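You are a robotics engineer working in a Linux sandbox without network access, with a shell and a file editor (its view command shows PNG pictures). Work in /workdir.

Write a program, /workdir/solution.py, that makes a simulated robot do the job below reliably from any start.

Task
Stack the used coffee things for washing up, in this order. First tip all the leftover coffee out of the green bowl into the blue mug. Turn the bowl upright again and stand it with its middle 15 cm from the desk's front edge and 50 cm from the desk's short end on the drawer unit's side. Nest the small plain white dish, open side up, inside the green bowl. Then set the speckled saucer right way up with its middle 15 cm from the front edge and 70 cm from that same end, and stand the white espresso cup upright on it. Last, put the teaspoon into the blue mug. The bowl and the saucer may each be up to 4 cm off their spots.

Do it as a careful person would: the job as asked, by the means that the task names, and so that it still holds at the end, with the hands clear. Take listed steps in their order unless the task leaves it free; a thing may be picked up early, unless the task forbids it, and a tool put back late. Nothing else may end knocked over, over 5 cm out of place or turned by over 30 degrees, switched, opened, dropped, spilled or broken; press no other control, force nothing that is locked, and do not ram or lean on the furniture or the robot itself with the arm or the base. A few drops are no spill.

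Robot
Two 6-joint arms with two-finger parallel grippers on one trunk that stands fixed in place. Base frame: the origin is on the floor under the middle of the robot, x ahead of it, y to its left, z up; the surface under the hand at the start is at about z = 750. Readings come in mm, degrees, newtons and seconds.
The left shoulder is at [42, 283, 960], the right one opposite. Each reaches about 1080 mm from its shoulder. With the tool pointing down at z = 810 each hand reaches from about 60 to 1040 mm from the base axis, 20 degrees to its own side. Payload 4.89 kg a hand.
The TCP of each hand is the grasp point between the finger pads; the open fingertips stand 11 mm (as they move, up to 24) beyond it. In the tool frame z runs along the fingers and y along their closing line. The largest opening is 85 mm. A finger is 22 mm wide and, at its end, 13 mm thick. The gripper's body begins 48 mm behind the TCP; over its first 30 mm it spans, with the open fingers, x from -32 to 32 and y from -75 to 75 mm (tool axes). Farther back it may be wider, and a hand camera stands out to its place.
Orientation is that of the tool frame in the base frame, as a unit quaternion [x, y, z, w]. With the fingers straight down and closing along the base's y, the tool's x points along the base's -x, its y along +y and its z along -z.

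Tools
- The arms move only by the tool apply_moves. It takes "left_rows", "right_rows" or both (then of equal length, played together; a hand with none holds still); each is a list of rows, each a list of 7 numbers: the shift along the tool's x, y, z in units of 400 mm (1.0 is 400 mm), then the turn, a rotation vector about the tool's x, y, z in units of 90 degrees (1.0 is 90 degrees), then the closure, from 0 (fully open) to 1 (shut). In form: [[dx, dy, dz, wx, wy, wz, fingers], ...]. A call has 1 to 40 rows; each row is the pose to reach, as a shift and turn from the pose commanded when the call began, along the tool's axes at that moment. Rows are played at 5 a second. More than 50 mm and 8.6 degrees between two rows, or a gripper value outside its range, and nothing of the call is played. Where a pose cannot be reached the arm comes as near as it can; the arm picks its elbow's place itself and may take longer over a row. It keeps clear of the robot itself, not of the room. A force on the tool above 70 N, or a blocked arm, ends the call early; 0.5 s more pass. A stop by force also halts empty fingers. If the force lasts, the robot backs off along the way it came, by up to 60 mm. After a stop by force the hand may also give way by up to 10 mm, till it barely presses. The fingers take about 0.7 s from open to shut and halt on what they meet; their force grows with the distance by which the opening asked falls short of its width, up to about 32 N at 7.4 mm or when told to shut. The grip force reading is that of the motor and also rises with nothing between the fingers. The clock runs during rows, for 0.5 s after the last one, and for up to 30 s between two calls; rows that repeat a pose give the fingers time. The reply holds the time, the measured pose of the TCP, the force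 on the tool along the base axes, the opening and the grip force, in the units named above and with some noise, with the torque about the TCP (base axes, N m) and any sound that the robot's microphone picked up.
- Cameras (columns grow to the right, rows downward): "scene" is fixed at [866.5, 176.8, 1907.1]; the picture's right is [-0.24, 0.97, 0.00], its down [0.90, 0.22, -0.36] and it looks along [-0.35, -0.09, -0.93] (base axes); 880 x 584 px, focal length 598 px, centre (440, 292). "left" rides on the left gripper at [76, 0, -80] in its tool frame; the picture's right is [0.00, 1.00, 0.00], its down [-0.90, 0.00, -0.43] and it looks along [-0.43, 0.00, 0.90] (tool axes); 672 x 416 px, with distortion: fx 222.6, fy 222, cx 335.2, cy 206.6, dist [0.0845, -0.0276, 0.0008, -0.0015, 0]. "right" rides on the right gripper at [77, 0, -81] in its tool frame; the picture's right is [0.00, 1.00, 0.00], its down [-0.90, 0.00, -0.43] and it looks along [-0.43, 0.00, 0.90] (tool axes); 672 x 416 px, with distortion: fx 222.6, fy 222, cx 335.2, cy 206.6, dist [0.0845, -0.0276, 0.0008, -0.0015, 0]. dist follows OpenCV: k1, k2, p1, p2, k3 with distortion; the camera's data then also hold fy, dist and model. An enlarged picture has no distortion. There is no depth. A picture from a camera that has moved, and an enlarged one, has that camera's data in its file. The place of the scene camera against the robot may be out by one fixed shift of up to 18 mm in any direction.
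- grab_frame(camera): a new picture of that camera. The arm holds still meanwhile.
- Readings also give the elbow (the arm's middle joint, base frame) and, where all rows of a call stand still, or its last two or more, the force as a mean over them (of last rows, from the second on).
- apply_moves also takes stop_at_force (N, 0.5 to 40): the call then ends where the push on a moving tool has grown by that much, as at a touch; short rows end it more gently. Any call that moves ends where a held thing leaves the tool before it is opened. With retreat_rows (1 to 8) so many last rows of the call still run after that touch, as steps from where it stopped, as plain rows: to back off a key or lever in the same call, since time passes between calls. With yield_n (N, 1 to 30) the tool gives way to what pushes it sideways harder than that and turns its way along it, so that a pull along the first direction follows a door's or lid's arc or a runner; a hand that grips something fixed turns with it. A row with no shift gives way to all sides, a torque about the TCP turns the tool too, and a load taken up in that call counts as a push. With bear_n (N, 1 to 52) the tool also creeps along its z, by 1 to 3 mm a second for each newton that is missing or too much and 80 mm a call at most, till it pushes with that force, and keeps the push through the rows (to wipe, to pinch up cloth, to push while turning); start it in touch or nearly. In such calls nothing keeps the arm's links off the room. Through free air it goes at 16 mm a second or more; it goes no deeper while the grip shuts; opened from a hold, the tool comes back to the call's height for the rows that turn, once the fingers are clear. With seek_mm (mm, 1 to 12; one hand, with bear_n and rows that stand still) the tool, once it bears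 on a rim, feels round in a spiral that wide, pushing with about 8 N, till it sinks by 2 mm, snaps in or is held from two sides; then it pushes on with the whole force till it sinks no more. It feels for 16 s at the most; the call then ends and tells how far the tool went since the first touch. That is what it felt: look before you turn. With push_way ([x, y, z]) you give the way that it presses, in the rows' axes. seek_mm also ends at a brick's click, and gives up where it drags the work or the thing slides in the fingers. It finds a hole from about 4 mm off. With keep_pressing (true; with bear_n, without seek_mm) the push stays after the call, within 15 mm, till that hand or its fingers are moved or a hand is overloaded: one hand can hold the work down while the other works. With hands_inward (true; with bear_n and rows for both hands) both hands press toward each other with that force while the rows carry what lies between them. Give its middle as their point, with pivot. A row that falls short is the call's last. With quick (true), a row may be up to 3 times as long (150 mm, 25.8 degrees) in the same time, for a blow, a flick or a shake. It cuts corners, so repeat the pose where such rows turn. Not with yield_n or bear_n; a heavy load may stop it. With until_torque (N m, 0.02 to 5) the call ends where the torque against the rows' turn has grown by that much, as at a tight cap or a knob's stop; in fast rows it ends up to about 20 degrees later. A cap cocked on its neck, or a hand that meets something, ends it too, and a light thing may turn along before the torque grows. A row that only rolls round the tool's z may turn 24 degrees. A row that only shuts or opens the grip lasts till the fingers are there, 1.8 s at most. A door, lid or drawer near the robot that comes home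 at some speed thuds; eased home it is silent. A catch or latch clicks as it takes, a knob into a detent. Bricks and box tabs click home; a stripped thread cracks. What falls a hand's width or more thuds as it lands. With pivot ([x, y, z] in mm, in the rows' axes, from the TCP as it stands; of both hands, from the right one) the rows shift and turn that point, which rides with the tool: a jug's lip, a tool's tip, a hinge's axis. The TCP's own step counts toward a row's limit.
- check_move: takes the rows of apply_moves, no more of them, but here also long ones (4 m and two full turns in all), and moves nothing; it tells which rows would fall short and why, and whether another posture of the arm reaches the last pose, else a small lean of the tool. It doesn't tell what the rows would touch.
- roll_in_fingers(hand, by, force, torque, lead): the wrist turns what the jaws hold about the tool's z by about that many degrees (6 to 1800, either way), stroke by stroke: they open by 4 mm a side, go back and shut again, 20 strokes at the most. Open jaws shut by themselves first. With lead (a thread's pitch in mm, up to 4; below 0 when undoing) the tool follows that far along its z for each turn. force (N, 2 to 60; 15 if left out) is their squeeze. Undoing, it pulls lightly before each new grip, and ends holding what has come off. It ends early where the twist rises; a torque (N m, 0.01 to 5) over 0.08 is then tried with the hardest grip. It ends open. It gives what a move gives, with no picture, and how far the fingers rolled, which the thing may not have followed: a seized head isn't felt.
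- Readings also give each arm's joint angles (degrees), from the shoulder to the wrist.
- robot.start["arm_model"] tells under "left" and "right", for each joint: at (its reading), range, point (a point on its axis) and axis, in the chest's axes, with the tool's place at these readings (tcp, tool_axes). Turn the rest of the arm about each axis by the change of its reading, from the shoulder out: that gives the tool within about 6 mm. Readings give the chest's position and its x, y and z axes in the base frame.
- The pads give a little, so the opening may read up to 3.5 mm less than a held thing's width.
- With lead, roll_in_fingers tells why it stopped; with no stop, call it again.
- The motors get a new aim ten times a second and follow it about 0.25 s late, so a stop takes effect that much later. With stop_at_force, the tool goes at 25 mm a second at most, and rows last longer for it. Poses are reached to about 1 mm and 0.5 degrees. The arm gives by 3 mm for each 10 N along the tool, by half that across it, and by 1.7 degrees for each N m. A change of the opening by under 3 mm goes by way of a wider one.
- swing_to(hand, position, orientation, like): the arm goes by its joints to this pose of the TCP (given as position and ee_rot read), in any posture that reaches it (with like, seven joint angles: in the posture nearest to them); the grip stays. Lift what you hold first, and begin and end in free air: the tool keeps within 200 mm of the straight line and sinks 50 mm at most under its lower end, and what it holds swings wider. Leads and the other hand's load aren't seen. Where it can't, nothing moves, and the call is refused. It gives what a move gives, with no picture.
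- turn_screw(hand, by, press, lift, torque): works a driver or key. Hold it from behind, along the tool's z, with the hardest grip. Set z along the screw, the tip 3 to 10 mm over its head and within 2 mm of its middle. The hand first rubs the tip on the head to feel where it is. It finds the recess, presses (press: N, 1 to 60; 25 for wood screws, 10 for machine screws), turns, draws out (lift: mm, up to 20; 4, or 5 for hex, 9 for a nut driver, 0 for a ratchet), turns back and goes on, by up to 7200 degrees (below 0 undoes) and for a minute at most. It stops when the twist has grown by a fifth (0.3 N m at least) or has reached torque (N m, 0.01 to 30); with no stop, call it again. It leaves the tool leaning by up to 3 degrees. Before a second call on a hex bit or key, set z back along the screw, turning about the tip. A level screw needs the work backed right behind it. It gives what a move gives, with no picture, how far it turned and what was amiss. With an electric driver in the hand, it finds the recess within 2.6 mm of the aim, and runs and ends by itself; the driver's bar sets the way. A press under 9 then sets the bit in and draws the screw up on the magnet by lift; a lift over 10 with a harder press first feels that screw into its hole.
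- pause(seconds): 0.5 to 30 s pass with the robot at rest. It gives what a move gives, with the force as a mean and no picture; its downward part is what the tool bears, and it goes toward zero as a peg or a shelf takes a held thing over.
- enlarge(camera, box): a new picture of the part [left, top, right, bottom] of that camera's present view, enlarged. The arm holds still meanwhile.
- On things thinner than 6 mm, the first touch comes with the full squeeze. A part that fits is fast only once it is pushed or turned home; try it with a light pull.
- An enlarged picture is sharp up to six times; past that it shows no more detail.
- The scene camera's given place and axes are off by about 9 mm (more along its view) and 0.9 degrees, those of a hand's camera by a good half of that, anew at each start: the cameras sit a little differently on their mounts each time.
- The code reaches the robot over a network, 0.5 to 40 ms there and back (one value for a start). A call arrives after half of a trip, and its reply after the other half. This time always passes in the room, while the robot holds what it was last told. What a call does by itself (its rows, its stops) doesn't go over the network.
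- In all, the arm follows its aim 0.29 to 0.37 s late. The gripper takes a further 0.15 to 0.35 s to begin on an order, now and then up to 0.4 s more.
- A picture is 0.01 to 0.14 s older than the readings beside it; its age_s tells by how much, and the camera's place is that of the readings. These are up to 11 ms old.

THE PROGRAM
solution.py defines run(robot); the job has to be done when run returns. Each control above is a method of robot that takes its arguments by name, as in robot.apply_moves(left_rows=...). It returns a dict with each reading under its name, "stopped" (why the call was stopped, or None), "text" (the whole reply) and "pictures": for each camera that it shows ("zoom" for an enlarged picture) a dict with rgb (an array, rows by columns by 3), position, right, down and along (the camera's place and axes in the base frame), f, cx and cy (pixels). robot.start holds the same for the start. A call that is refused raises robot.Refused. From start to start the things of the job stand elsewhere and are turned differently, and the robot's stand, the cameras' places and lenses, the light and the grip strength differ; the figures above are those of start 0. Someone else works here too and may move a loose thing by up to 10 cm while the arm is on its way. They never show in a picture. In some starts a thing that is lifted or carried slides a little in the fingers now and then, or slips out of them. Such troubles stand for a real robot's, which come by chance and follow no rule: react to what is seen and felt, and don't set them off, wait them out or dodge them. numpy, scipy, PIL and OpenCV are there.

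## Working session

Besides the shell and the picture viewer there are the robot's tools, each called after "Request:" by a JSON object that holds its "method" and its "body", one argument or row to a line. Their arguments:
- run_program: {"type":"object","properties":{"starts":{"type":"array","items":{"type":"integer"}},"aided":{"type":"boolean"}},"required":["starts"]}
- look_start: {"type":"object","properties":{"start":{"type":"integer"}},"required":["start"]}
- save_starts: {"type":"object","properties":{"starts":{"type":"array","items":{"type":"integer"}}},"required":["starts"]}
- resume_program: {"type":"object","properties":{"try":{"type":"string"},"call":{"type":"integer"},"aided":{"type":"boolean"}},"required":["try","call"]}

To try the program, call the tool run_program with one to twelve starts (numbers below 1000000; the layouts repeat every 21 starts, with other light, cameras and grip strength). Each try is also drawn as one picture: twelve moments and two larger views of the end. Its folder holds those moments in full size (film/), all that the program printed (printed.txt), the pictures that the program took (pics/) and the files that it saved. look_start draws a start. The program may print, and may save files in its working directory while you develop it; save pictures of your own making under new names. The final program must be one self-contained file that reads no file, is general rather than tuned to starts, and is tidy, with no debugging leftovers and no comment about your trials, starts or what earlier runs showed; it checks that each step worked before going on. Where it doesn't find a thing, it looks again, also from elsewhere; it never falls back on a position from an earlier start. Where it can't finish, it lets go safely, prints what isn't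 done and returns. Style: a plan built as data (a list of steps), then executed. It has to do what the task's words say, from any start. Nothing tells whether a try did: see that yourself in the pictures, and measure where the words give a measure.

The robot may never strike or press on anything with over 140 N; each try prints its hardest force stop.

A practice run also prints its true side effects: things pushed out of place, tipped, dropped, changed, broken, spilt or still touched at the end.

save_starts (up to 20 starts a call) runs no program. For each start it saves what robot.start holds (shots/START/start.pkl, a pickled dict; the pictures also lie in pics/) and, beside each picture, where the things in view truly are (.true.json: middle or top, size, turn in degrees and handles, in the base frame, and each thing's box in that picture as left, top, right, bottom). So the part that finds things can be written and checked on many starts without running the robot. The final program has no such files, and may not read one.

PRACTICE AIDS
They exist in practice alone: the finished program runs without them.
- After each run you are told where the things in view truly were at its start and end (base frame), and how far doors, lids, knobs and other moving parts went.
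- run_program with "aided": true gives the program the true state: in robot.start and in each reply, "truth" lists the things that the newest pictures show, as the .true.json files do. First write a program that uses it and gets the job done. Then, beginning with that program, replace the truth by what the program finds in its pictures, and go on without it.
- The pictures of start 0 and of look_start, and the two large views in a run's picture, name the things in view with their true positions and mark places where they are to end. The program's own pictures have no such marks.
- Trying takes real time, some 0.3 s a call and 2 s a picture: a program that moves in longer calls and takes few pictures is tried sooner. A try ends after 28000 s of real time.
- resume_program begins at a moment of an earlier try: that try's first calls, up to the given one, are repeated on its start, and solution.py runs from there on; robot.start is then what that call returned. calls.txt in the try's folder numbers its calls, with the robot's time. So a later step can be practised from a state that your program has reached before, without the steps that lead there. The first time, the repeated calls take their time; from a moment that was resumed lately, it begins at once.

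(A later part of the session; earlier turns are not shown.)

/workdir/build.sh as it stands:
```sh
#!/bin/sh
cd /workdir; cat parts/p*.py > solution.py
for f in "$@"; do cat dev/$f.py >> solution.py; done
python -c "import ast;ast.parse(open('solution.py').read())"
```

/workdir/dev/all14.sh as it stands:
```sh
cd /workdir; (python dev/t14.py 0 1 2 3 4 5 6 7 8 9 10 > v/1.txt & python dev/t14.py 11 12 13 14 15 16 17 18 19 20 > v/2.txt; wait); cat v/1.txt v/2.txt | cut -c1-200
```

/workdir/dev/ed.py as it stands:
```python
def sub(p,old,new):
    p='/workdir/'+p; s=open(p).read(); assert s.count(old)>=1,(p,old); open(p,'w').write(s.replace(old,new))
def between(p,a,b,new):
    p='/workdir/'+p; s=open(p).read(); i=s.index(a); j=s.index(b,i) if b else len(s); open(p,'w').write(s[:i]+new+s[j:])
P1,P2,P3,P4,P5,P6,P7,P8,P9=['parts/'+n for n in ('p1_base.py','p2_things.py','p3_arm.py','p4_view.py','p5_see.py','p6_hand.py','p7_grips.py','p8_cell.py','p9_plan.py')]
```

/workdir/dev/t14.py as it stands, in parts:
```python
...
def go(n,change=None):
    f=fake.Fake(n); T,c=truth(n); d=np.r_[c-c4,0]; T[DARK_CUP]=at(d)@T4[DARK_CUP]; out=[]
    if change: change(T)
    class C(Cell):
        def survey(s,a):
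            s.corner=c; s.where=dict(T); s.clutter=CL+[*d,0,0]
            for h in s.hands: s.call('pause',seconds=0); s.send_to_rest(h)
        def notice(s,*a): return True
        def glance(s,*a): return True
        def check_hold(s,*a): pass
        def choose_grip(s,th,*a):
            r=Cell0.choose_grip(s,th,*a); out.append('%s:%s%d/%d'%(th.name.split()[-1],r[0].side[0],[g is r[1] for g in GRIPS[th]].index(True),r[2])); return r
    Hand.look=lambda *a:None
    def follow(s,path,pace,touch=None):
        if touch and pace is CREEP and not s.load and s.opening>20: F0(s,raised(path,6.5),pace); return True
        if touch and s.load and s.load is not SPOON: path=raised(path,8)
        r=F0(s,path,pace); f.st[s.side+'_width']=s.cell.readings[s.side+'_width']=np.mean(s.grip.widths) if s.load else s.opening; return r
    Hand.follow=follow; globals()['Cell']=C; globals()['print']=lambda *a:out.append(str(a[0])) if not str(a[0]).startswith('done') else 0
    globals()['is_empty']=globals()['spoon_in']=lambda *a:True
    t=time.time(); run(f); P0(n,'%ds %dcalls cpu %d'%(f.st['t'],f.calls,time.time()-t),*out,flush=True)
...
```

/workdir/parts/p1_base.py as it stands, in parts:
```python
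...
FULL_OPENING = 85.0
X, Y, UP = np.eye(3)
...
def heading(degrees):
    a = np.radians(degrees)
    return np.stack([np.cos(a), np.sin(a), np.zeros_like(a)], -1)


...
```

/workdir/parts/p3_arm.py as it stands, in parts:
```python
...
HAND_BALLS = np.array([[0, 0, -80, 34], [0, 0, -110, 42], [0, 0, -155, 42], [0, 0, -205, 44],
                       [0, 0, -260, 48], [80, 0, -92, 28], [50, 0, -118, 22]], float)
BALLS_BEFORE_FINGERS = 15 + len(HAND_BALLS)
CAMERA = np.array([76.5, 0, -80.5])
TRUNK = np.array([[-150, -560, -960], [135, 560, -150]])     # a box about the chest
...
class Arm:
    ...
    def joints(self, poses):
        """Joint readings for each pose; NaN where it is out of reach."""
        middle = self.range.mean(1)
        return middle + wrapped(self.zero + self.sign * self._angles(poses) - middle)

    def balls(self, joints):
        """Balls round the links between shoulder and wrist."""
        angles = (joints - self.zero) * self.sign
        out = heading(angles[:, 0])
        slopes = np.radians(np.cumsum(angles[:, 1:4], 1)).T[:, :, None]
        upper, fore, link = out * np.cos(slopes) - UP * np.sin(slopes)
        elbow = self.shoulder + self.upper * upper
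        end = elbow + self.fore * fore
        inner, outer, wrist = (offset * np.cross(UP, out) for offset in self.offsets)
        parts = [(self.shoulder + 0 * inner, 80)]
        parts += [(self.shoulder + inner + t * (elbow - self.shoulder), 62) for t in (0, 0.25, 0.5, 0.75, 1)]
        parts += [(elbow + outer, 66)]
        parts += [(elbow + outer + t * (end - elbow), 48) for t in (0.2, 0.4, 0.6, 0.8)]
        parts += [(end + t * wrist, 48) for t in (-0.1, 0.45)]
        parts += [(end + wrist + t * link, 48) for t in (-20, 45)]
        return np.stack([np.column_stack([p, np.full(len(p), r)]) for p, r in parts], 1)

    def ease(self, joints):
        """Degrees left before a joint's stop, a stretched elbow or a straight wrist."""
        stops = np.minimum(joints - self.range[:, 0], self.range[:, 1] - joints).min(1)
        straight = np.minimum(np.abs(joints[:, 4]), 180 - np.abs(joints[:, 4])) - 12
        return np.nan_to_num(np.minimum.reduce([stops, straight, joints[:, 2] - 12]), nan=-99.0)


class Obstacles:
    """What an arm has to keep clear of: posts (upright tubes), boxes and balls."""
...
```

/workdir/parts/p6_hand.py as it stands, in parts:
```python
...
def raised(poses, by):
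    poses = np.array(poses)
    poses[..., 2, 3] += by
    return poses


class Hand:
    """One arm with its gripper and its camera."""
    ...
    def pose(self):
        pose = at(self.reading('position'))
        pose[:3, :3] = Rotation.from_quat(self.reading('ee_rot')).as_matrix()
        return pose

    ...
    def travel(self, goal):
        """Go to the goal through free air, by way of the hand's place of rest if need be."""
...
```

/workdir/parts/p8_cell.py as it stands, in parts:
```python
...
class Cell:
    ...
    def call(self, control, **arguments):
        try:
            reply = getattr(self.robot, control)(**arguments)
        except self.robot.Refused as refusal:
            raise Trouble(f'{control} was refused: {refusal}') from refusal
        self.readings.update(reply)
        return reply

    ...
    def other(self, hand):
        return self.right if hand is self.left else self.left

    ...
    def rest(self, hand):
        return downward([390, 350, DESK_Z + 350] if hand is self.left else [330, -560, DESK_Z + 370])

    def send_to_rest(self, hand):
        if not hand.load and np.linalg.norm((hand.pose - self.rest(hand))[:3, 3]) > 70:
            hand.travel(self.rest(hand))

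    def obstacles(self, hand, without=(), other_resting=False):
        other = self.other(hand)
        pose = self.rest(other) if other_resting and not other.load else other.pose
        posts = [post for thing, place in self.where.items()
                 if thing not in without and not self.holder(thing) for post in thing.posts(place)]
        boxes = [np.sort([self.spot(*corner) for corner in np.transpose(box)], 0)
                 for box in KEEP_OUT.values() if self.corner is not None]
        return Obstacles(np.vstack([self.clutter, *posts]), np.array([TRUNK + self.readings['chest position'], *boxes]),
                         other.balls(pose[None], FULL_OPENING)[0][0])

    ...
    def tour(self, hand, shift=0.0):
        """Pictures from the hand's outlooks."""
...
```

Request:
{"method": "run_program", "body": {
  "starts": [17,28,35,43,3,14],
  "aided": true
}}

```text
start 17: the program ran to its end; ended at 107 s after 33 calls; force stops 0; side effects: none; picture: runs/026_start17/film.png
truly, at the start (base frame, mm): slop bowl middle [670.0, 5.0, 779.0], turned -90.0 degrees; mug middle [405.0, -294.0, 797.0], turned 29.0 degrees; side desk top top [550.0, 50.0, 750.0], turned -90.0 degrees; sugar dish middle [998.0, 37.0, 765.0], turned -22.0 degrees; saucer middle [795.0, -125.0, 758.0], turned -90.0 degrees; espresso cup middle [944.0, -214.0, 778.0], turned -78.0 degrees; teaspoon middle [800.0, -10.0, 757.0], turned -28.0 degrees
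truly, at the end (base frame, mm): slop bowl middle [670.0, 5.0, 779.0], turned -90.0 degrees; mug middle [405.0, -294.0, 797.0], turned 29.0 degrees; side desk top top [550.0, 50.0, 750.0], turned -90.0 degrees; sugar dish middle [998.0, 37.0, 765.0], turned -22.0 degrees; saucer middle [795.0, -125.0, 758.0], turned -90.0 degrees; espresso cup middle [944.0, -214.0, 778.0], turned -78.0 degrees; teaspoon middle [800.0, -10.0, 757.0], turned -28.0 degrees; pick middle [651.0, -165.0, 751.0], turned 112.0 degrees; tuner power button middle [647.0, -302.0, 770.0], slid to -0.0 (shut 0.0, open 2.0); chromatic tuner middle [665.0, -270.0, 758.0], turned -96.0 degrees; pick middle [685.0, -142.0, 751.0], turned 9.0 degrees; pick middle [746.0, -254.0, 750.0], turned 147.0 degrees; pick middle [759.0, -296.0, 750.0], turned -36.0 degrees; espresso cup middle [915.0, -100.0, 778.0], turned -160.0 degrees
truly, parts that move: tuner power button slides from 0 (shut) to 2 (open) mm: -0 at the start, -0 to -0 on the way, -0 at the end; bass c piano key slides from 0 (shut) to 6 (open) mm: -0 at the start, -0 to -0 on the way, -0 at the end; bass c sharp piano key slides from 0 (shut) to 6 (open) mm: -0 at the start, -0 to -0 on the way, -0 at the end
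look over the desk: the right hand finds no clear way
look over the desk: the right hand finds no clear way
look over the desk: the right hand finds no clear way
let go: the right hand finds no clear way
let go: the right hand finds no clear way
let go: the right hand finds no clear way
NOT DONE: tip the coffee out of the green bowl into the blue mug
NOT DONE: stand the green bowl 15 cm from the front edge and 50 cm from the end
NOT DONE: stand the white dish in the green bowl
NOT DONE: stand the saucer 15 cm from the front edge and 70 cm from the end
NOT DONE: stand the espresso cup in the saucer
NOT DONE: put the teaspoon into the blue mug

start 28: the program ran to its end; ended at 109 s after 33 calls; force stops 0; side effects: none; picture: runs/026_start28/film.png
truly, at the start (base frame, mm): slop bowl middle [620.0, 105.0, 779.0], turned -90.0 degrees; mug middle [441.0, -174.0, 797.0], turned -7.0 degrees; side desk top top [500.0, 150.0, 750.0], turned -90.0 degrees; sugar dish middle [835.0, 260.0, 765.0], turned -90.0 degrees; saucer middle [745.0, -25.0, 758.0], turned -90.0 degrees; espresso cup middle [887.0, -105.0, 778.0], turned 26.0 degrees; teaspoon middle [849.0, 102.0, 757.0], turned 153.0 degrees; cleaning cloth middle [678.0, 293.0, 751.0]
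truly, at the end (base frame, mm): slop bowl middle [620.0, 105.0, 779.0], turned -90.0 degrees; mug middle [441.0, -174.0, 797.0], turned -7.0 degrees; side desk top top [500.0, 150.0, 750.0], turned -90.0 degrees; sugar dish middle [835.0, 260.0, 765.0], turned -90.0 degrees; saucer middle [745.0, -25.0, 758.0], turned -90.0 degrees; espresso cup middle [887.0, -105.0, 778.0], turned 26.0 degrees; teaspoon middle [849.0, 102.0, 757.0], turned 153.0 degrees; pick middle [601.0, -65.0, 751.0], turned 112.0 degrees; tuner power button middle [597.0, -202.0, 770.0], slid to -0.0 (shut 0.0, open 2.0); chromatic tuner middle [615.0, -170.0, 758.0], turned -96.0 degrees; pick middle [635.0, -42.0, 751.0], turned 9.0 degrees; pick middle [696.0, -154.0, 750.0], turned 147.0 degrees; pick middle [709.0, -196.0, 750.0], turned -36.0 degrees; espresso cup middle [865.0, 0.0, 778.0], turned -160.0 degrees
truly, parts that move: tuner power button slides from 0 (shut) to 2 (open) mm: -0 at the start, -0 to -0 on the way, -0 at the end; bass c piano key slides from 0 (shut) to 6 (open) mm: -0 at the start, -0 to -0 on the way, -0 at the end; bass c sharp piano key slides from 0 (shut) to 6 (open) mm: -0 at the start, -0 to -0 on the way, -0 at the end
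look over the desk: the right hand finds no clear way
look over the desk: the right hand finds no clear way
look over the desk: the right hand finds no clear way
let go: the right hand finds no clear way
let go: the right hand finds no clear way
let go: the right hand finds no clear way
NOT DONE: tip the coffee out of the green bowl into the blue mug
NOT DONE: stand the green bowl 15 cm from the front edge and 50 cm from the end
NOT DONE: stand the white dish in the green bowl
NOT DONE: stand the saucer 15 cm from the front edge and 70 cm from the end
NOT DONE: stand the espresso cup in the saucer
NOT DONE: put the teaspoon into the blue mug

start 35: the program ran to its end; ended at 109 s after 33 calls; force stops 0; side effects: none; picture: runs/026_start35/film.png
truly, at the start (base frame, mm): slop bowl middle [670.0, 105.0, 779.0], turned -90.0 degrees; mug middle [405.0, -208.0, 797.0], turned -9.0 degrees; side desk top top [550.0, 150.0, 750.0], turned -90.0 degrees; sugar dish middle [885.0, 260.0, 765.0], turned -90.0 degrees; saucer middle [795.0, -25.0, 758.0], turned -90.0 degrees; espresso cup middle [910.0, -100.0, 778.0], turned -130.0 degrees; teaspoon middle [887.0, 85.0, 757.0], turned -177.0 degrees; tuner power button middle [647.0, -202.0, 770.0], slid to -0.0 (shut 0.0, open 2.0)
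truly, at the end (base frame, mm): slop bowl middle [670.0, 105.0, 779.0], turned -90.0 degrees; mug middle [405.0, -208.0, 797.0], turned -9.0 degrees; side desk top top [550.0, 150.0, 750.0], turned -90.0 degrees; sugar dish middle [885.0, 260.0, 765.0], turned -90.0 degrees; saucer middle [795.0, -25.0, 758.0], turned -90.0 degrees; espresso cup middle [910.0, -100.0, 778.0], turned -130.0 degrees; teaspoon middle [887.0, 85.0, 757.0], turned -177.0 degrees; pick middle [651.0, -65.0, 751.0], turned 112.0 degrees; tuner power button middle [647.0, -202.0, 770.0], slid to -0.0 (shut 0.0, open 2.0); chromatic tuner middle [665.0, -170.0, 758.0], turned -96.0 degrees; pick middle [685.0, -42.0, 751.0], turned 9.0 degrees; pick middle [746.0, -154.0, 750.0], turned 147.0 degrees; pick middle [759.0, -196.0, 750.0], turned -36.0 degrees; espresso cup middle [915.0, 0.0, 778.0], turned -160.0 degrees
truly, parts that move: tuner power button slides from 0 (shut) to 2 (open) mm: -0 at the start, -0 to -0 on the way, -0 at the end; bass c piano key slides from 0 (shut) to 6 (open) mm: -0 at the start, -0 to -0 on the way, -0 at the end; bass c sharp piano key slides from 0 (shut) to 6 (open) mm: -0 at the start, -0 to -0 on the way, -0 at the end; bass d piano key slides from 0 (shut) to 6 (open) mm: -0 at the start, -0 to -0 on the way, -0 at the end
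look over the desk: the right hand finds no clear way
look over the desk: the right hand finds no clear way
look over the desk: the right hand finds no clear way
let go: the right hand finds no clear way
let go: the right hand finds no clear way
let go: the right hand finds no clear way
NOT DONE: tip the coffee out of the green bowl into the blue mug
NOT DONE: stand the green bowl 15 cm from the front edge and 50 cm from the end
NOT DONE: stand the white dish in the green bowl
NOT DONE: stand the saucer 15 cm from the front edge and 70 cm from the end
NOT DONE: stand the espresso cup in the saucer
NOT DONE: put the teaspoon into the blue mug

start 43: the program ran to its end; ended at 107 s after 33 calls; force stops 0; side effects: none; picture: runs/026_start43/film.png
truly, at the start (base frame, mm): slop bowl middle [644.0, -42.0, 779.0], turned 165.0 degrees; mug middle [451.0, -266.0, 797.0], turned 41.0 degrees; side desk top top [550.0, 50.0, 750.0], turned -90.0 degrees; sugar dish middle [885.0, 160.0, 765.0], turned -90.0 degrees; saucer middle [795.0, -125.0, 758.0], turned -90.0 degrees; espresso cup middle [910.0, -200.0, 778.0], turned -130.0 degrees; teaspoon middle [880.0, 24.0, 757.0], turned -162.0 degrees; tuner power button middle [647.0, -302.0, 770.0], slid to -0.0 (shut 0.0, open 2.0); chromatic tuner middle [665.0, -270.0, 758.0], turned -96.0 degrees; pick middle [759.0, -296.0, 750.0], turned -36.0 degrees; pick middle [746.0, -254.0, 750.0], turned 147.0 degrees; bass c piano key middle [790.0, -529.0, 777.0], slid to -0.0 (shut 0.0, open 6.0); coffee machine power button middle [959.0, -592.0, 994.0], slid to -0.0 (shut 0.0, open 2.0); pick middle [651.0, -165.0, 751.0], turned 112.0 degrees; bass d piano key middle [790.0, -549.0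, 777.0], slid to -0.0 (shut 0.0, open 6.0); bass c sharp piano key middle [810.0, -538.0, 781.0], slid to -0.0 (shut 0.0, open 6.0)
truly, at the end (base frame, mm): slop bowl middle [644.0, -42.0, 779.0], turned 165.0 degrees; mug middle [451.0, -266.0, 797.0], turned 41.0 degrees; side desk top top [550.0, 50.0, 750.0], turned -90.0 degrees; sugar dish middle [885.0, 160.0, 765.0], turned -90.0 degrees; saucer middle [795.0, -125.0, 758.0], turned -90.0 degrees; espresso cup middle [910.0, -200.0, 778.0], turned -130.0 degrees; teaspoon middle [880.0, 24.0, 757.0], turned -162.0 degrees; pick middle [651.0, -165.0, 751.0], turned 112.0 degrees; tuner power button middle [647.0, -302.0, 770.0], slid to -0.0 (shut 0.0, open 2.0); chromatic tuner middle [665.0, -270.0, 758.0], turned -96.0 degrees; pick middle [685.0, -142.0, 751.0], turned 9.0 degrees; pick middle [746.0, -254.0, 750.0], turned 147.0 degrees; pick middle [759.0, -296.0, 750.0], turned -36.0 degrees; espresso cup middle [915.0, -100.0, 778.0], turned -160.0 degrees
truly, parts that move: tuner power button slides from 0 (shut) to 2 (open) mm: -0 at the start, -0 to -0 on the way, -0 at the end; bass c piano key slides from 0 (shut) to 6 (open) mm: -0 at the start, -0 to -0 on the way, -0 at the end; coffee machine power button slides from 0 (shut) to 2 (open) mm: -0 at the start, -0 to -0 on the way, -0 at the end; bass d piano key slides from 0 (shut) to 6 (open) mm: -0 at the start, -0 to -0 on the way, -0 at the end; bass c sharp piano key slides from 0 (shut) to 6 (open) mm: -0 at the start, -0 to -0 on the way, -0 at the end
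look over the desk: the right hand finds no clear way
look over the desk: the right hand finds no clear way
look over the desk: the right hand finds no clear way
let go: the right hand finds no clear way
let go: the right hand finds no clear way
let go: the right hand finds no clear way
NOT DONE: tip the coffee out of the green bowl into the blue mug
NOT DONE: stand the green bowl 15 cm from the front edge and 50 cm from the end
NOT DONE: stand the white dish in the green bowl
NOT DONE: stand the saucer 15 cm from the front edge and 70 cm from the end
NOT DONE: stand the espresso cup in the saucer
NOT DONE: put the teaspoon into the blue mug

start 3: the program ran to its end; ended at 108 s after 33 calls; force stops 0; side effects: none; picture: runs/026_start3/film.png
truly, at the start (base frame, mm): slop bowl middle [646.0, 4.0, 779.0], turned -175.0 degrees; mug middle [436.0, -328.0, 797.0], turned -24.0 degrees; side desk top top [550.0, 100.0, 750.0], turned -90.0 degrees; sugar dish middle [956.0, 96.0, 765.0], turned -176.0 degrees; saucer middle [795.0, -75.0, 758.0], turned -90.0 degrees; espresso cup middle [910.0, -150.0, 778.0], turned -130.0 degrees; teaspoon middle [828.0, 69.0, 757.0], turned 42.0 degrees; chromatic tuner middle [665.0, -220.0, 758.0], turned -96.0 degrees
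truly, at the end (base frame, mm): slop bowl middle [646.0, 4.0, 779.0], turned -175.0 degrees; mug middle [436.0, -328.0, 797.0], turned -24.0 degrees; side desk top top [550.0, 100.0, 750.0], turned -90.0 degrees; sugar dish middle [956.0, 96.0, 765.0], turned -176.0 degrees; saucer middle [795.0, -75.0, 758.0], turned -90.0 degrees; espresso cup middle [910.0, -150.0, 778.0], turned -130.0 degrees; teaspoon middle [828.0, 69.0, 757.0], turned 42.0 degrees; tuner power button middle [647.0, -252.0, 770.0], slid to -0.0 (shut 0.0, open 2.0); pick middle [651.0, -115.0, 751.0], turned 112.0 degrees; chromatic tuner middle [665.0, -220.0, 758.0], turned -96.0 degrees; pick middle [685.0, -92.0, 751.0], turned 9.0 degrees; pick middle [746.0, -204.0, 750.0], turned 147.0 degrees; pick middle [759.0, -246.0, 750.0], turned -36.0 degrees; espresso cup middle [915.0, -50.0, 778.0], turned -160.0 degrees
truly, parts that move: tuner power button slides from 0 (shut) to 2 (open) mm: -0 at the start, -0 to -0 on the way, -0 at the end; bass c piano key slides from 0 (shut) to 6 (open) mm: -0 at the start, -0 to -0 on the way, -0 at the end; bass c sharp piano key slides from 0 (shut) to 6 (open) mm: -0 at the start, -0 to -0 on the way, -0 at the end; bass d piano key slides from 0 (shut) to 6 (open) mm: -0 at the start, -0 to -0 on the way, -0 at the end
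look over the desk: the right hand finds no clear way
look over the desk: the right hand finds no clear way
look over the desk: the right hand finds no clear way
let go: the right hand finds no clear way
let go: the right hand finds no clear way
let go: the right hand finds no clear way
NOT DONE: tip the coffee out of the green bowl into the blue mug
NOT DONE: stand the green bowl 15 cm from the front edge and 50 cm from the end
NOT DONE: stand the white dish in the green bowl
NOT DONE: stand the saucer 15 cm from the front edge and 70 cm from the end
NOT DONE: stand the espresso cup in the saucer
NOT DONE: put the teaspoon into the blue mug

start 14: the program ran to its end; ended at 109 s after 33 calls; force stops 0; side effects: none; picture: runs/026_start14/film.png
truly, at the start (base frame, mm): slop bowl middle [670.0, 105.0, 779.0], turned -90.0 degrees; mug middle [405.0, -208.0, 797.0], turned -9.0 degrees; side desk top top [550.0, 150.0, 750.0], turned -90.0 degrees; sugar dish middle [885.0, 260.0, 765.0], turned -90.0 degrees; saucer middle [795.0, -25.0, 758.0], turned -90.0 degrees; espresso cup middle [910.0, -100.0, 778.0], turned -130.0 degrees; teaspoon middle [887.0, 85.0, 757.0], turned -177.0 degrees; tuner power button middle [647.0, -202.0, 770.0], slid to -0.0 (shut 0.0, open 2.0); chromatic tuner middle [665.0, -170.0, 758.0], turned -96.0 degrees
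truly, at the end (base frame, mm): slop bowl middle [670.0, 105.0, 779.0], turned -90.0 degrees; mug middle [405.0, -208.0, 797.0], turned -9.0 degrees; side desk top top [550.0, 150.0, 750.0], turned -90.0 degrees; sugar dish middle [885.0, 260.0, 765.0], turned -90.0 degrees; saucer middle [795.0, -25.0, 758.0], turned -90.0 degrees; espresso cup middle [910.0, -100.0, 778.0], turned -130.0 degrees; teaspoon middle [887.0, 85.0, 757.0], turned -177.0 degrees; pick middle [651.0, -65.0, 751.0], turned 112.0 degrees; tuner power button middle [647.0, -202.0, 770.0], slid to -0.0 (shut 0.0, open 2.0); chromatic tuner middle [665.0, -170.0, 758.0], turned -96.0 degrees; pick middle [685.0, -42.0, 751.0], turned 9.0 degrees; pick middle [746.0, -154.0, 750.0], turned 147.0 degrees; pick middle [759.0, -196.0, 750.0], turned -36.0 degrees; espresso cup middle [915.0, 0.0, 778.0], turned -160.0 degrees
truly, parts that move: tuner power button slides from 0 (shut) to 2 (open) mm: -0 at the start, -0 to -0 on the way, -0 at the end; bass c piano key slides from 0 (shut) to 6 (open) mm: -0 at the start, -0 to -0 on the way, -0 at the end; bass c sharp piano key slides from 0 (shut) to 6 (open) mm: -0 at the start, -0 to -0 on the way, -0 at the end
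look over the desk: the right hand finds no clear way
look over the desk: the right hand finds no clear way
look over the desk: the right hand finds no clear way
let go: the right hand finds no clear way
let go: the right hand finds no clear way
let go: the right hand finds no clear way
NOT DONE: tip the coffee out of the green bowl into the blue mug
NOT DONE: stand the green bowl 15 cm from the front edge and 50 cm from the end
NOT DONE: stand the white dish in the green bowl
NOT DONE: stand the saucer 15 cm from the front edge and 70 cm from the end
NOT DONE: stand the espresso cup in the saucer
NOT DONE: put the teaspoon into the blue mug
```

```bash
cd /workdir; python dev/sum.py runs/026*
```

```text
== runs/026_start14
   12.4 >>> look over the desk: the right hand finds no clear way
   37.6 >>> look over the desk: the right hand finds no clear way
   61.9 >>> look over the desk: the right hand finds no clear way
   75.5 >>> let go: the right hand finds no clear way
   86.8 >>> let go: the right hand finds no clear way
   97.4 >>> let go: the right hand finds no clear way
   108.6 >>> NOT DONE: tip the coffee out of the green bowl into the blue mug
   108.6 >>> NOT DONE: stand the green bowl 15 cm from the front edge and 50 cm from the end
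   108.6 >>> NOT DONE: stand the white dish in the green bowl
   108.6 >>> NOT DONE: stand the saucer 15 cm from the front edge and 70 cm from the end
   108.6 >>> NOT DONE: stand the espresso cup in the saucer
   108.6 >>> NOT DONE: put the teaspoon into the blue mug
  
   holds
== runs/026_start17
   12.3 >>> look over the desk: the right hand finds no clear way
   37.5 >>> look over the desk: the right hand finds no clear way
   62.6 >>> look over the desk: the right hand finds no clear way
   75.9 >>> let go: the right hand finds no clear way
   86.5 >>> let go: the right hand finds no clear way
   96.9 >>> let go: the right hand finds no clear way
   107.2 >>> NOT DONE: tip the coffee out of the green bowl into the blue mug
   107.2 >>> NOT DONE: stand the green bowl 15 cm from the front edge and 50 cm from the end
   107.2 >>> NOT DONE: stand the white dish in the green bowl
   107.2 >>> NOT DONE: stand the saucer 15 cm from the front edge and 70 cm from the end
   107.2 >>> NOT DONE: stand the espresso cup in the saucer
   107.2 >>> NOT DONE: put the teaspoon into the blue mug
  
   holds
== runs/026_start28
   12.0 >>> look over the desk: the right hand finds no clear way
   37.0 >>> look over the desk: the right hand finds no clear way
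   61.2 >>> look over the desk: the right hand finds no clear way
   74.9 >>> let go: the right hand finds no clear way
   86.4 >>> let go: the right hand finds no clear way
   97.4 >>> let go: the right hand finds no clear way
   108.7 >>> NOT DONE: tip the coffee out of the green bowl into the blue mug
   108.7 >>> NOT DONE: stand the green bowl 15 cm from the front edge and 50 cm from the end
   108.7 >>> NOT DONE: stand the white dish in the green bowl
   108.7 >>> NOT DONE: stand the saucer 15 cm from the front edge and 70 cm from the end
   108.7 >>> NOT DONE: stand the espresso cup in the saucer
   108.7 >>> NOT DONE: put the teaspoon into the blue mug
  
   holds
== runs/026_start3
   12.6 >>> look over the desk: the right hand finds no clear way
   37.8 >>> look over the desk: the right hand finds no clear way
   61.8 >>> look over the desk: the right hand finds no clear way
   75.2 >>> let go: the right hand finds no clear way
   86.3 >>> let go: the right hand finds no clear way
   96.7 >>> let go: the right hand finds no clear way
   107.6 >>> NOT DONE: tip the coffee out of the green bowl into the blue mug
   107.6 >>> NOT DONE: stand the green bowl 15 cm from the front edge and 50 cm from the end
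   107.6 >>> NOT DONE: stand the white dish in the green bowl
   107.6 >>> NOT DONE: stand the saucer 15 cm from the front edge and 70 cm from the end
   107.6 >>> NOT DONE: stand the espresso cup in the saucer
   107.6 >>> NOT DONE: put the teaspoon into the blue mug
  
   holds
== runs/026_start35
   12.7 >>> look over the desk: the right hand finds no clear way
   37.8 >>> look over the desk: the right hand finds no clear way
   62.0 >>> look over the desk: the right hand finds no clear way
   75.8 >>> let go: the right hand finds no clear way
   87.3 >>> let go: the right hand finds no clear way
   98.1 >>> let go: the right hand finds no clear way
   108.9 >>> NOT DONE: tip the coffee out of the green bowl into the blue mug
   108.9 >>> NOT DONE: stand the green bowl 15 cm from the front edge and 50 cm from the end
   108.9 >>> NOT DONE: stand the white dish in the green bowl
   108.9 >>> NOT DONE: stand the saucer 15 cm from the front edge and 70 cm from the end
   108.9 >>> NOT DONE: stand the espresso cup in the saucer
   108.9 >>> NOT DONE: put the teaspoon into the blue mug
  
   holds
== runs/026_start43
   12.7 >>> look over the desk: the right hand finds no clear way
   37.4 >>> look over the desk: the right hand finds no clear way
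   62.1 >>> look over the desk: the right hand finds no clear way
   75.1 >>> let go: the right hand finds no clear way
   85.7 >>> let go: the right hand finds no clear way
   96.0 >>> let go: the right hand finds no clear way
   106.8 >>> NOT DONE: tip the coffee out of the green bowl into the blue mug
   106.8 >>> NOT DONE: stand the green bowl 15 cm from the front edge and 50 cm from the end
   106.8 >>> NOT DONE: stand the white dish in the green bowl
   106.8 >>> NOT DONE: stand the saucer 15 cm from the front edge and 70 cm from the end
   106.8 >>> NOT DONE: stand the espresso cup in the saucer
   106.8 >>> NOT DONE: put the teaspoon into the blue mug
  
   holds
```

```bash
cd /workdir; python - <<'E'
exec(open('/workdir/dev/ed.py').read())
sub(P3,"BALLS_BEFORE_FINGERS = 15 + len(HAND_BALLS)","BALLS_BEFORE_FINGERS = 12 + len(HAND_BALLS)")
sub(P3,"""        parts = [(self.shoulder + 0 * inner, 80)]
        parts += [(self.shoulder + inner + t * (elbow - self.shoulder), 62) for t in (0, 0.25, 0.5, 0.75, 1)]
""","""        parts = [(self.shoulder + inner + t * (elbow - self.shoulder), 62) for t in (0.5, 0.75, 1)]
""")
sub(P3,"""    def ease(self""","""    def root(self, joints):
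        \"\"\"Balls round the shoulder, for one set of joint readings.\"\"\"
        inner = self.offsets[0] * heading((joints[0] - self.zero[0]) * self.sign[0] + 90)
        return np.array([[*(self.shoulder + offset), 80] for offset in (-UP * 90, 0, inner)])

    def ease(self""")
sub(P8,"""        return Obstacles(np.vstack([self.clutter, *posts]), np.array([TRUNK + self.readings['chest position'], *boxes]),
                         other.balls(pose[None], FULL_OPENING)[0][0])""",
"""        boxes.append(TRUNK + self.readings['chest position'])
        (balls,), (joints,) = other.balls(pose[None], FULL_OPENING)
        return Obstacles(np.vstack([self.clutter, *posts]), np.array(boxes), np.vstack([balls, other.arm.root(joints)]))""")
s=open('dev/t14.py').read()
s=s.replace("""            s.corner=c; s.where=dict(T); s.clutter=CL+[*d,0,0]
            for h in s.hands: s.call('pause',seconds=0); s.send_to_rest(h)
""","""            s.call('pause',seconds=0); s.left.travel(raised(s.rest(s.left),30*a)); s.corner=c
            for h in (s.right,s.left): s.tour(h,35*a)
            s.where=dict(T); s.clutter=CL+[*d,0,0]
""").replace("Hand.look=lambda *a:None","Hand.look=Hand.snap=lambda *a:None")
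open('dev/t14.py','w').write(s)
E
sh dev/all14.sh
```

```text
0 193s 86calls cpu 10 bowl:r0/165 dish:l1/135 saucer:l0/285 cup:r2/0 teaspoon:r0/0
1 193s 86calls cpu 9 bowl:r3/60 dish:l1/135 saucer:l1/195 cup:r1/180 teaspoon:r19/0
2 194s 86calls cpu 9 bowl:r3/120 dish:l1/135 saucer:r0/270 cup:r1/225 teaspoon:r18/0
3 193s 86calls cpu 9 bowl:r3/45 dish:l1/165 saucer:l0/285 cup:r1/180 teaspoon:r0/0
4 196s 86calls cpu 10 bowl:r0/345 dish:l1/120 saucer:l1/195 cup:r1/180 teaspoon:r24/0
5 202s 87calls cpu 10 bowl:r0/75 dish:l1/135 saucer:l0/285 cup:r1/180 teaspoon:l15/0
6 196s 86calls cpu 10 bowl:r3/330 dish:l3/165 saucer:l0/285 cup:r0/180 teaspoon:r0/0
7 198s 87calls cpu 9 bowl:r0/75 dish:l2/330 saucer:l0/285 cup:r1/0 teaspoon:l13/0
8 199s 87calls cpu 10 bowl:r3/330 dish:l2/330 saucer:l0/285 cup:r1/180 teaspoon:l13/0
9 198s 87calls cpu 10 bowl:r0/345 dish:l1/120 saucer:l0/285 cup:r1/135 teaspoon:l13/0
10 191s 86calls cpu 10 bowl:r0/345 dish:l1/120 saucer:l1/195 cup:r1/180 teaspoon:r1/0
11 197s 86calls cpu 9 bowl:r3/330 dish:l1/135 saucer:r0/285 cup:r2/0 teaspoon:r0/0
12 201s 88calls cpu 10 bowl:r3/60 dish:l1/120 saucer:l1/195 cup:r1/180 teaspoon:l0/0
13 194s 86calls cpu 11 bowl:r0/270 dish:l1/135 saucer:l1/195 cup:r0/180 teaspoon:r18/0
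14 197s 87calls cpu 10 bowl:r3/330 dish:l1/120 saucer:l0/285 cup:r1/180 teaspoon:r24/0
15 198s 87calls cpu 11 bowl:r3/330 dish:l1/135 saucer:l0/285 cup:r1/180 teaspoon:l0/0
16 201s 87calls cpu 11 bowl:r3/30 dish:l1/135 saucer:l1/195 cup:r0/180 teaspoon:l15/0
17 195s 86calls cpu 9 bowl:r3/315 dish:l3/15 saucer:l0/285 cup:r1/135 teaspoon:r1/0
18 194s 86calls cpu 10 bowl:r3/45 dish:l3/240 saucer:l0/285 cup:r1/180 teaspoon:r1/0
19 201s 88calls cpu 11 bowl:r0/30 dish:l1/135 saucer:l0/285 cup:r1/180 teaspoon:l15/0
20 192s 86calls cpu 11 bowl:r0/345 dish:l1/120 saucer:l0/285 cup:r1/180 teaspoon:r1/0
```

```bash
cd /workdir; rm -rf runs/026*; ./build.sh trace
```

```text
(no output)
```

Request:
{"method": "run_program", "body": {
  "starts": [17,28,35,43],
  "aided": true
}}

```text
start 17: the program ran to its end; ended at 191 s after 88 calls; force stops 0; side effects: none; picture: runs/027_start17/film.png
truly, at the start (base frame, mm): slop bowl middle [670.0, 5.0, 779.0], turned -90.0 degrees; mug middle [405.0, -294.0, 797.0], turned 29.0 degrees; side desk top top [550.0, 50.0, 750.0], turned -90.0 degrees; sugar dish middle [998.0, 37.0, 765.0], turned -22.0 degrees; saucer middle [795.0, -125.0, 758.0], turned -90.0 degrees; espresso cup middle [944.0, -214.0, 778.0], turned -78.0 degrees; teaspoon middle [800.0, -10.0, 757.0], turned -28.0 degrees
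truly, at the end (base frame, mm): slop bowl middle [499.0, 105.0, 779.0], turned -154.0 degrees; mug middle [405.0, -294.0, 797.0], turned 29.0 degrees; side desk top top [550.0, 50.0, 750.0], turned -90.0 degrees; sugar dish middle [979.0, 48.0, 765.0], turned -24.0 degrees; saucer middle [795.0, -125.0, 758.0], turned -90.0 degrees; espresso cup middle [944.0, -214.0, 778.0], turned -78.0 degrees; teaspoon middle [800.0, -10.0, 757.0], turned -28.0 degrees; a tuning key middle [469.0, -699.0, 773.0], turned to -0.0 degrees (shut 0.0, open 540.0); e tuning key middle [458.0, -751.0, 773.0], turned to -0.0 degrees (shut 0.0, open 540.0); d tuning key middle [556.0, -688.0, 773.0], turned to 0.0 degrees (shut 0.0, open 540.0)
truly, parts that move: tuner power button slides from 0 (shut) to 2 (open) mm: -0 at the start, -0 to -0 on the way, -0 at the end; e tuning key turns from 0 (shut) to 540 (open) degrees: -0 at the start, -0 to -0 on the way, -0 at the end; top drawer unit drawer slides from 0 (shut) to 455 (open) mm: 0 at the start, 0 to 0 on the way, 0 at the end; a tuning key turns from 0 (shut) to 540 (open) degrees: -0 at the start, -0 to -0 on the way, -0 at the end; d tuning key turns from 0 (shut) to 540 (open) degrees: 0 at the start, 0 to 0 on the way, 0 at the end
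done: tip the coffee out of the green bowl into the blue mug
done: stand the green bowl 15 cm from the front edge and 50 cm from the end
stand the white dish in the green bowl: the white dish is not in the fingers
stand the white dish in the green bowl: the fingers met something on their way to the white dish
stand the white dish in the green bowl: the white dish is not in the fingers
stand the white dish in the green bowl: the fingers met something on their way to the white dish
stand the white dish in the green bowl: the white dish is not in the fingers
NOT DONE: stand the white dish in the green bowl
NOT DONE: stand the saucer 15 cm from the front edge and 70 cm from the end
NOT DONE: stand the espresso cup in the saucer
NOT DONE: put the teaspoon into the blue mug

start 28: the program ran to its end; ended at 369 s after 168 calls; force stops 0; side effects: none; picture: runs/027_start28/film.png
truly, at the start (base frame, mm): slop bowl middle [620.0, 105.0, 779.0], turned -90.0 degrees; mug middle [441.0, -174.0, 797.0], turned -7.0 degrees; side desk top top [500.0, 150.0, 750.0], turned -90.0 degrees; sugar dish middle [835.0, 260.0, 765.0], turned -90.0 degrees; saucer middle [745.0, -25.0, 758.0], turned -90.0 degrees; espresso cup middle [887.0, -105.0, 778.0], turned 26.0 degrees; teaspoon middle [849.0, 102.0, 757.0], turned 153.0 degrees; cleaning cloth middle [678.0, 293.0, 751.0]
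truly, at the end (base frame, mm): slop bowl middle [447.0, 202.0, 779.0], turned -122.0 degrees; mug middle [441.0, -174.0, 797.0], turned -7.0 degrees; side desk top top [500.0, 150.0, 750.0], turned -90.0 degrees; sugar dish middle [447.0, 199.0, 769.0], turned -61.0 degrees; saucer middle [445.0, 0.0, 758.0], turned -163.0 degrees; espresso cup middle [441.0, 9.0, 783.0], turned 112.0 degrees; teaspoon middle [640.0, 213.0, 757.0], turned -90.0 degrees; a tuning key middle [419.0, -599.0, 773.0], turned to -0.0 degrees (shut 0.0, open 540.0); e tuning key middle [408.0, -651.0, 773.0], turned to -0.0 degrees (shut 0.0, open 540.0); d tuning key middle [506.0, -588.0, 773.0], turned to 0.0 degrees (shut 0.0, open 540.0); g tuning key middle [519.0, -643.0, 773.0], turned to 0.0 degrees (shut 0.0, open 540.0)
truly, parts that move: tuner power button slides from 0 (shut) to 2 (open) mm: -0 at the start, -0 to -0 on the way, -0 at the end; bass c piano key slides from 0 (shut) to 6 (open) mm: -0 at the start, -0 to -0 on the way, -0 at the end; bass d piano key slides from 0 (shut) to 6 (open) mm: -0 at the start, -0 to -0 on the way, -0 at the end; bass e piano key slides from 0 (shut) to 6 (open) mm: -0 at the start, -0 to -0 on the way, -0 at the end; bass f piano key slides from 0 (shut) to 6 (open) mm: -0 at the start, -0 to -0 on the way, -0 at the end; a tuning key turns from 0 (shut) to 540 (open) degrees: -0 at the start, -0 to -0 on the way, -0 at the end; d tuning key turns from 0 (shut) to 540 (open) degrees: 0 at the start, 0 to 0 on the way, 0 at the end; e tuning key turns from 0 (shut) to 540 (open) degrees: -0 at the start, -0 to -0 on the way, -0 at the end
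done: tip the coffee out of the green bowl into the blue mug
stand the green bowl 15 cm from the front edge and 50 cm from the end: stopped in row 24 (right hand): the held thing left the tool; the commanded pose is now the measured one
done: stand the green bowl 15 cm from the front edge and 50 cm from the end
done: stand the white dish in the green bowl
done: stand the saucer 15 cm from the front edge and 70 cm from the end
done: stand the espresso cup in the saucer
put the teaspoon into the blue mug: the left hand fell short of its aim
put the teaspoon into the blue mug: the left hand fell short of its aim
put the teaspoon into the blue mug: the left hand fell short of its aim
put the teaspoon into the blue mug: the left hand fell short of its aim
put the teaspoon into the blue mug: the left hand fell short of its aim
NOT DONE: put the teaspoon into the blue mug

start 35: the program ran to its end; ended at 280 s after 131 calls; force stops 0; side effects: none; picture: runs/027_start35/film.png
truly, at the start (base frame, mm): slop bowl middle [670.0, 105.0, 779.0], turned -90.0 degrees; mug middle [405.0, -208.0, 797.0], turned -9.0 degrees; side desk top top [550.0, 150.0, 750.0], turned -90.0 degrees; sugar dish middle [885.0, 260.0, 765.0], turned -90.0 degrees; saucer middle [795.0, -25.0, 758.0], turned -90.0 degrees; espresso cup middle [910.0, -100.0, 778.0], turned -130.0 degrees; teaspoon middle [887.0, 85.0, 757.0], turned -177.0 degrees; tuner power button middle [647.0, -202.0, 770.0], slid to -0.0 (shut 0.0, open 2.0)
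truly, at the end (base frame, mm): slop bowl middle [499.0, 203.0, 779.0], turned -150.0 degrees; mug middle [405.0, -208.0, 797.0], turned -9.0 degrees; side desk top top [550.0, 150.0, 750.0], turned -90.0 degrees; sugar dish middle [496.0, 200.0, 769.0], turned -60.0 degrees; saucer middle [496.0, 2.0, 758.0], turned 164.0 degrees; espresso cup middle [501.0, -8.0, 783.0], turned -60.0 degrees; teaspoon middle [391.0, -221.0, 818.0], turned 102.0 degrees; a tuning key middle [469.0, -599.0, 773.0], turned to -0.0 degrees (shut 0.0, open 540.0); e tuning key middle [458.0, -651.0, 773.0], turned to -0.0 degrees (shut 0.0, open 540.0); d tuning key middle [556.0, -588.0, 773.0], turned to 0.0 degrees (shut 0.0, open 540.0); g tuning key middle [569.0, -643.0, 773.0], turned to 0.0 degrees (shut 0.0, open 540.0)
truly, parts that move: tuner power button slides from 0 (shut) to 2 (open) mm: -0 at the start, -0 to -0 on the way, -0 at the end; d tuning key turns from 0 (shut) to 540 (open) degrees: 0 at the start, 0 to 0 on the way, 0 at the end; g tuning key turns from 0 (shut) to 540 (open) degrees: 0 at the start, 0 to 0 on the way, 0 at the end; top drawer unit drawer slides from 0 (shut) to 455 (open) mm: 0 at the start, 0 to 0 on the way, 0 at the end; desk lamp switch slides from 0 (shut) to 2 (open) mm: -0 at the start, -0 to -0 on the way, -0 at the end; a tuning key turns from 0 (shut) to 540 (open) degrees: -0 at the start, -0 to -0 on the way, -0 at the end; e tuning key turns from 0 (shut) to 540 (open) degrees: -0 at the start, -0 to -0 on the way, -0 at the end; bass c piano key slides from 0 (shut) to 6 (open) mm: -0 at the start, -0 to -0 on the way, -0 at the end
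done: tip the coffee out of the green bowl into the blue mug
done: stand the green bowl 15 cm from the front edge and 50 cm from the end
done: stand the white dish in the green bowl
stand the saucer 15 cm from the front edge and 70 cm from the end: the saucer is not in the fingers
done: stand the saucer 15 cm from the front edge and 70 cm from the end
done: stand the espresso cup in the saucer
done: put the teaspoon into the blue mug

start 43: the program ran to its end; ended at 269 s after 131 calls; force stops 0; side effects: none; picture: runs/027_start43/film.png
truly, at the start (base frame, mm): slop bowl middle [644.0, -42.0, 779.0], turned 165.0 degrees; mug middle [451.0, -266.0, 797.0], turned 41.0 degrees; side desk top top [550.0, 50.0, 750.0], turned -90.0 degrees; sugar dish middle [885.0, 160.0, 765.0], turned -90.0 degrees; saucer middle [795.0, -125.0, 758.0], turned -90.0 degrees; espresso cup middle [910.0, -200.0, 778.0], turned -130.0 degrees; teaspoon middle [880.0, 24.0, 757.0], turned -162.0 degrees; tuner power button middle [647.0, -302.0, 770.0], slid to -0.0 (shut 0.0, open 2.0); chromatic tuner middle [665.0, -270.0, 758.0], turned -96.0 degrees; pick middle [759.0, -296.0, 750.0], turned -36.0 degrees; pick middle [746.0, -254.0, 750.0], turned 147.0 degrees; bass c piano key middle [790.0, -529.0, 777.0], slid to -0.0 (shut 0.0, open 6.0); coffee machine power button middle [959.0, -592.0, 994.0], slid to -0.0 (shut 0.0, open 2.0); pick middle [651.0, -165.0, 751.0], turned 112.0 degrees; bass d piano key middle [790.0, -549.0, 777.0], slid to -0.0 (shut 0.0, open 6.0); bass c sharp piano key middle [810.0, -538.0, 781.0], slid to -0.0 (shut 0.0, open 6.0)
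truly, at the end (base frame, mm): slop bowl middle [500.0, 105.0, 779.0], turned 115.0 degrees; mug middle [451.0, -266.0, 797.0], turned 41.0 degrees; side desk top top [550.0, 50.0, 750.0], turned -90.0 degrees; sugar dish middle [497.0, 102.0, 769.0], turned -60.0 degrees; saucer middle [499.0, -97.0, 758.0], turned -59.0 degrees; espresso cup middle [490.0, -107.0, 783.0], turned -134.0 degrees; teaspoon middle [443.0, -295.0, 819.0], turned 105.0 degrees; a tuning key middle [469.0, -699.0, 773.0], turned to -0.0 degrees (shut 0.0, open 540.0); e tuning key middle [458.0, -751.0, 773.0], turned to -0.0 degrees (shut 0.0, open 540.0); d tuning key middle [556.0, -688.0, 773.0], turned to 0.0 degrees (shut 0.0, open 540.0)
truly, parts that move: tuner power button slides from 0 (shut) to 2 (open) mm: -0 at the start, -0 to -0 on the way, -0 at the end; bass c piano key slides from 0 (shut) to 6 (open) mm: -0 at the start, -0 to -0 on the way, -0 at the end; coffee machine power button slides from 0 (shut) to 2 (open) mm: -0 at the start, -0 to -0 on the way, -0 at the end; bass d piano key slides from 0 (shut) to 6 (open) mm: -0 at the start, -0 to -0 on the way, -0 at the end; bass c sharp piano key slides from 0 (shut) to 6 (open) mm: -0 at the start, -0 to -0 on the way, -0 at the end; top drawer unit drawer slides from 0 (shut) to 455 (open) mm: 0 at the start, 0 to 0 on the way, 0 at the end; desk lamp switch slides from 0 (shut) to 2 (open) mm: -0 at the start, -0 to -0 on the way, -0 at the end; a tuning key turns from 0 (shut) to 540 (open) degrees: -0 at the start, -0 to -0 on the way, -0 at the end
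done: tip the coffee out of the green bowl into the blue mug
done: stand the green bowl 15 cm from the front edge and 50 cm from the end
done: stand the white dish in the green bowl
done: stand the saucer 15 cm from the front edge and 70 cm from the end
stand the espresso cup in the saucer: the espresso cup is not in the fingers
done: stand the espresso cup in the saucer
done: put the teaspoon into the blue mug
```

```bash
cd /workdir; python dev/sum.py $(ls -dt runs/* | head -4)
```

```text
== runs/027_start28
   98.9 >>> stand the green bowl 15 cm from the front edge and 50 cm from the end: stopped in row 24 (right hand): the held thing left the tool; the commanded pose is now th
   270.8 >>> put the teaspoon into the blue mug: the left hand fell short of its aim
   289.9 >>> put the teaspoon into the blue mug: the left hand fell short of its aim
   308.7 >>> put the teaspoon into the blue mug: the left hand fell short of its aim
   328.0 >>> put the teaspoon into the blue mug: the left hand fell short of its aim
   347.4 >>> put the teaspoon into the blue mug: the left hand fell short of its aim
   369.1 >>> NOT DONE: put the teaspoon into the blue mug
   27.5 green bowl right #0 300; 109.2 green bowl right #3 120; 132.1 white dish left #2 240; 169.2 saucer left #1 105; 202; 236.7 teaspoon left #13 0;
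   holds
   100 look 12 green bowl slid [ 63. -62.  29.] tilt 0
== runs/027_start43
   193.0 >>> stand the espresso cup in the saucer: the espresso cup is not in the fingers
   28.7 green bowl right #3 225; 108.5 white dish left #1 30; 143.2 saucer left #1 105; 175; 197; 199; 229.0 teaspoon right #19 0;
   holds spoon_in1.13
   185..199 espresso cup moved [910.0, -200.0, 778.0] -> [826.0, -180.0, 778.0] tilt 0
== runs/027_start35
   159.8 >>> stand the saucer 15 cm from the front edge and 70 cm from the end: the saucer is not in the fingers
   28.9 green bowl right #3 240; 110.5 white dish left #1 30; 147.5 saucer left #1 105; 164.6 saucer left #1 0; 166.4 saucer left #1 0; 197; 232.1 teaspoon left #15 0;
   holds spoon_in1.39
   151..166 saucer moved [795.0, -25.0, 758.0] -> [741.0, 20.0, 758.0] tilt 0
== runs/027_start17
   128.1 >>> stand the white dish in the green bowl: the white dish is not in the fingers
   139.3 >>> stand the white dish in the green bowl: the fingers met something on their way to the white dish
   155.6 >>> stand the white dish in the green bowl: the white dish is not in the fingers
   166.7 >>> stand the white dish in the green bowl: the fingers met something on their way to the white dish
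   182.1 >>> stand the white dish in the green bowl: the white dish is not in the fingers
   191.4 >>> NOT DONE: stand the white dish in the green bowl
   191.4 >>> NOT DONE: stand the saucer 15 cm from the front edge and 70 cm from the end
   191.4 >>> NOT DONE: stand the espresso cup in the saucer
   191.4 >>> NOT DONE: put the teaspoon into the blue mug
   28.2 green bowl right #3 225; 108.2 white dish left #3 345; 132.4 white dish left #3 0; 144.2 white dish left #3 0; 160.0 white dish left #3 0; 171.6 white dish left #3 15;
   holds
```

```bash
cd /workdir; awk '$1>108 && $1<146' runs/027_start17/trace.txt | cut -c1-175; echo; awk '$1>254 && $1<273' runs/027_start28/trace.txt | cut -c1-175; grep -n " 26[0-9]\.[0-9] s\| 27[0-1]\.[0-9] s" runs/027_start28/calls.txt
```

```text
 108.2     r apply 4 [502.0, 123.0, 941.0] w 33.8 ff 0.3 F [0.7, 0.6, -0.7] 
 108.2 find green bowl look 13 0.1s ([497.2, 104.5, 750.0], 165) err [-1.8, -0.5] yaw -41 tilt 0
 108.2 >>> done: stand the green bowl 15 cm from the front edge and 50 cm from the end
 108.2 grip white dish left # 3 spin 345.0 0.1s
 113.5     r apply 21 [327.0, -560.0, 1117.0] w 33.8 ff 0.2 F [1.0, -0.6, -0.6] 
 118.7     l apply 22 [971.0, 44.0, 889.0] w 48.4 ff 0.1 F [0.2, 0.2, 0.2] 
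 118.7 find white dish look 14 0.0s ([996.6, 37.7, 750.0], 0) err [-1.4, 0.7] yaw 22 tilt 0
 120.7     l apply 6 [991.0, 39.0, 818.0] w 48.4 ff 0.1 F [0.5, 0.1, 0.3] 
 123.1     l apply 7 [992.0, 38.0, 778.0] w 48.4 ff 0.5 F [-0.4, -0.4, 1.4] 
 124.7     l apply 1 [992.0, 38.0, 776.0] w 66.5 ff 0.1 F [0.3, -0.3, 0.3] 
 126.3     l apply 5 [992.0, 39.0, 801.0] w 66.5 ff 0.0 F [-0.6, 0.7, -1.3] 
 128.1     l apply 1 [992.0, 39.0, 801.0] w 47.9 ff 0.0 F [-0.3, 0.8, 0.2] 
 128.1 >>> stand the white dish in the green bowl: the white dish is not in the fingers
 132.4     l apply 11 [994.0, 39.0, 879.0] w 47.9 ff 0.0 F [-0.1, 1.1, 0.4] 
 132.4 grip white dish left # 3 spin 0.0 0.1s
 134.7     l apply 6 [970.0, 46.0, 890.0] w 47.9 ff 0.1 F [-0.2, 0.4, 0.8] 
 134.7 find white dish look 16 0.0s ([991.0, 44.5, 750.0], -15) err [-0.0, 0.5] yaw 9 tilt 0
 136.6     l apply 6 [987.0, 46.0, 816.0] w 47.9 ff 0.0 F [-0.4, 0.2, -0.2] 
 139.3     l apply 7 [986.0, 46.0, 778.0] w 47.9 ff 0.1 F [0.1, 0.2, 0.7] stopped in row 7 (left hand): the force on the tool changed by as much as was asked; the commanded po
 139.3 >>> stand the white dish in the green bowl: the fingers met something on their way to the white dish
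 144.2     l apply 14 [986.0, 45.0, 879.0] w 47.6 ff 0.1 F [0.6, 0.3, -0.1] 
 144.2 grip white dish left # 3 spin 0.0 0.1s

 255.5     l apply 5 [866.0, 95.0, 798.0] w 7.3 ff 30.7 F [-0.2, -0.2, -0.4] 
 261.5     l apply 25 [488.0, -207.0, 906.0] w 7.3 ff 30.6 F [-0.1, 0.2, 0.0] 
 261.5 find blue mug look 35 0.1s ([423.8, -171.1, 750.0], -5) err [1.7, 0.6] yaw 2 tilt 0
 265.6     l apply 16 [424.0, -171.0, 956.0] w 7.3 ff 31.0 F [0.3, -0.1, -1.7] 
 267.7     l apply 7 [418.0, -170.0, 919.0] w 7.3 ff 30.9 F [0.5, 0.1, 0.3] 
 270.8     l apply 10 [419.0, -170.0, 866.0] w 7.3 ff 30.4 F [-0.5, 0.5, -0.3] 
 270.8 >>> put the teaspoon into the blue mug: the left hand fell short of its aim
 272.3     l pause 0 [419.0, -170.0, 866.0] w 7.3 ff 30.7 F [-0.2, -0.4, 0.5] 
127:127 261.5 s apply_moves
128:128 261.5 s grab_frame
129:129 265.6 s apply_moves
130:130 267.7 s apply_moves
131:131 270.8 s apply_moves
```

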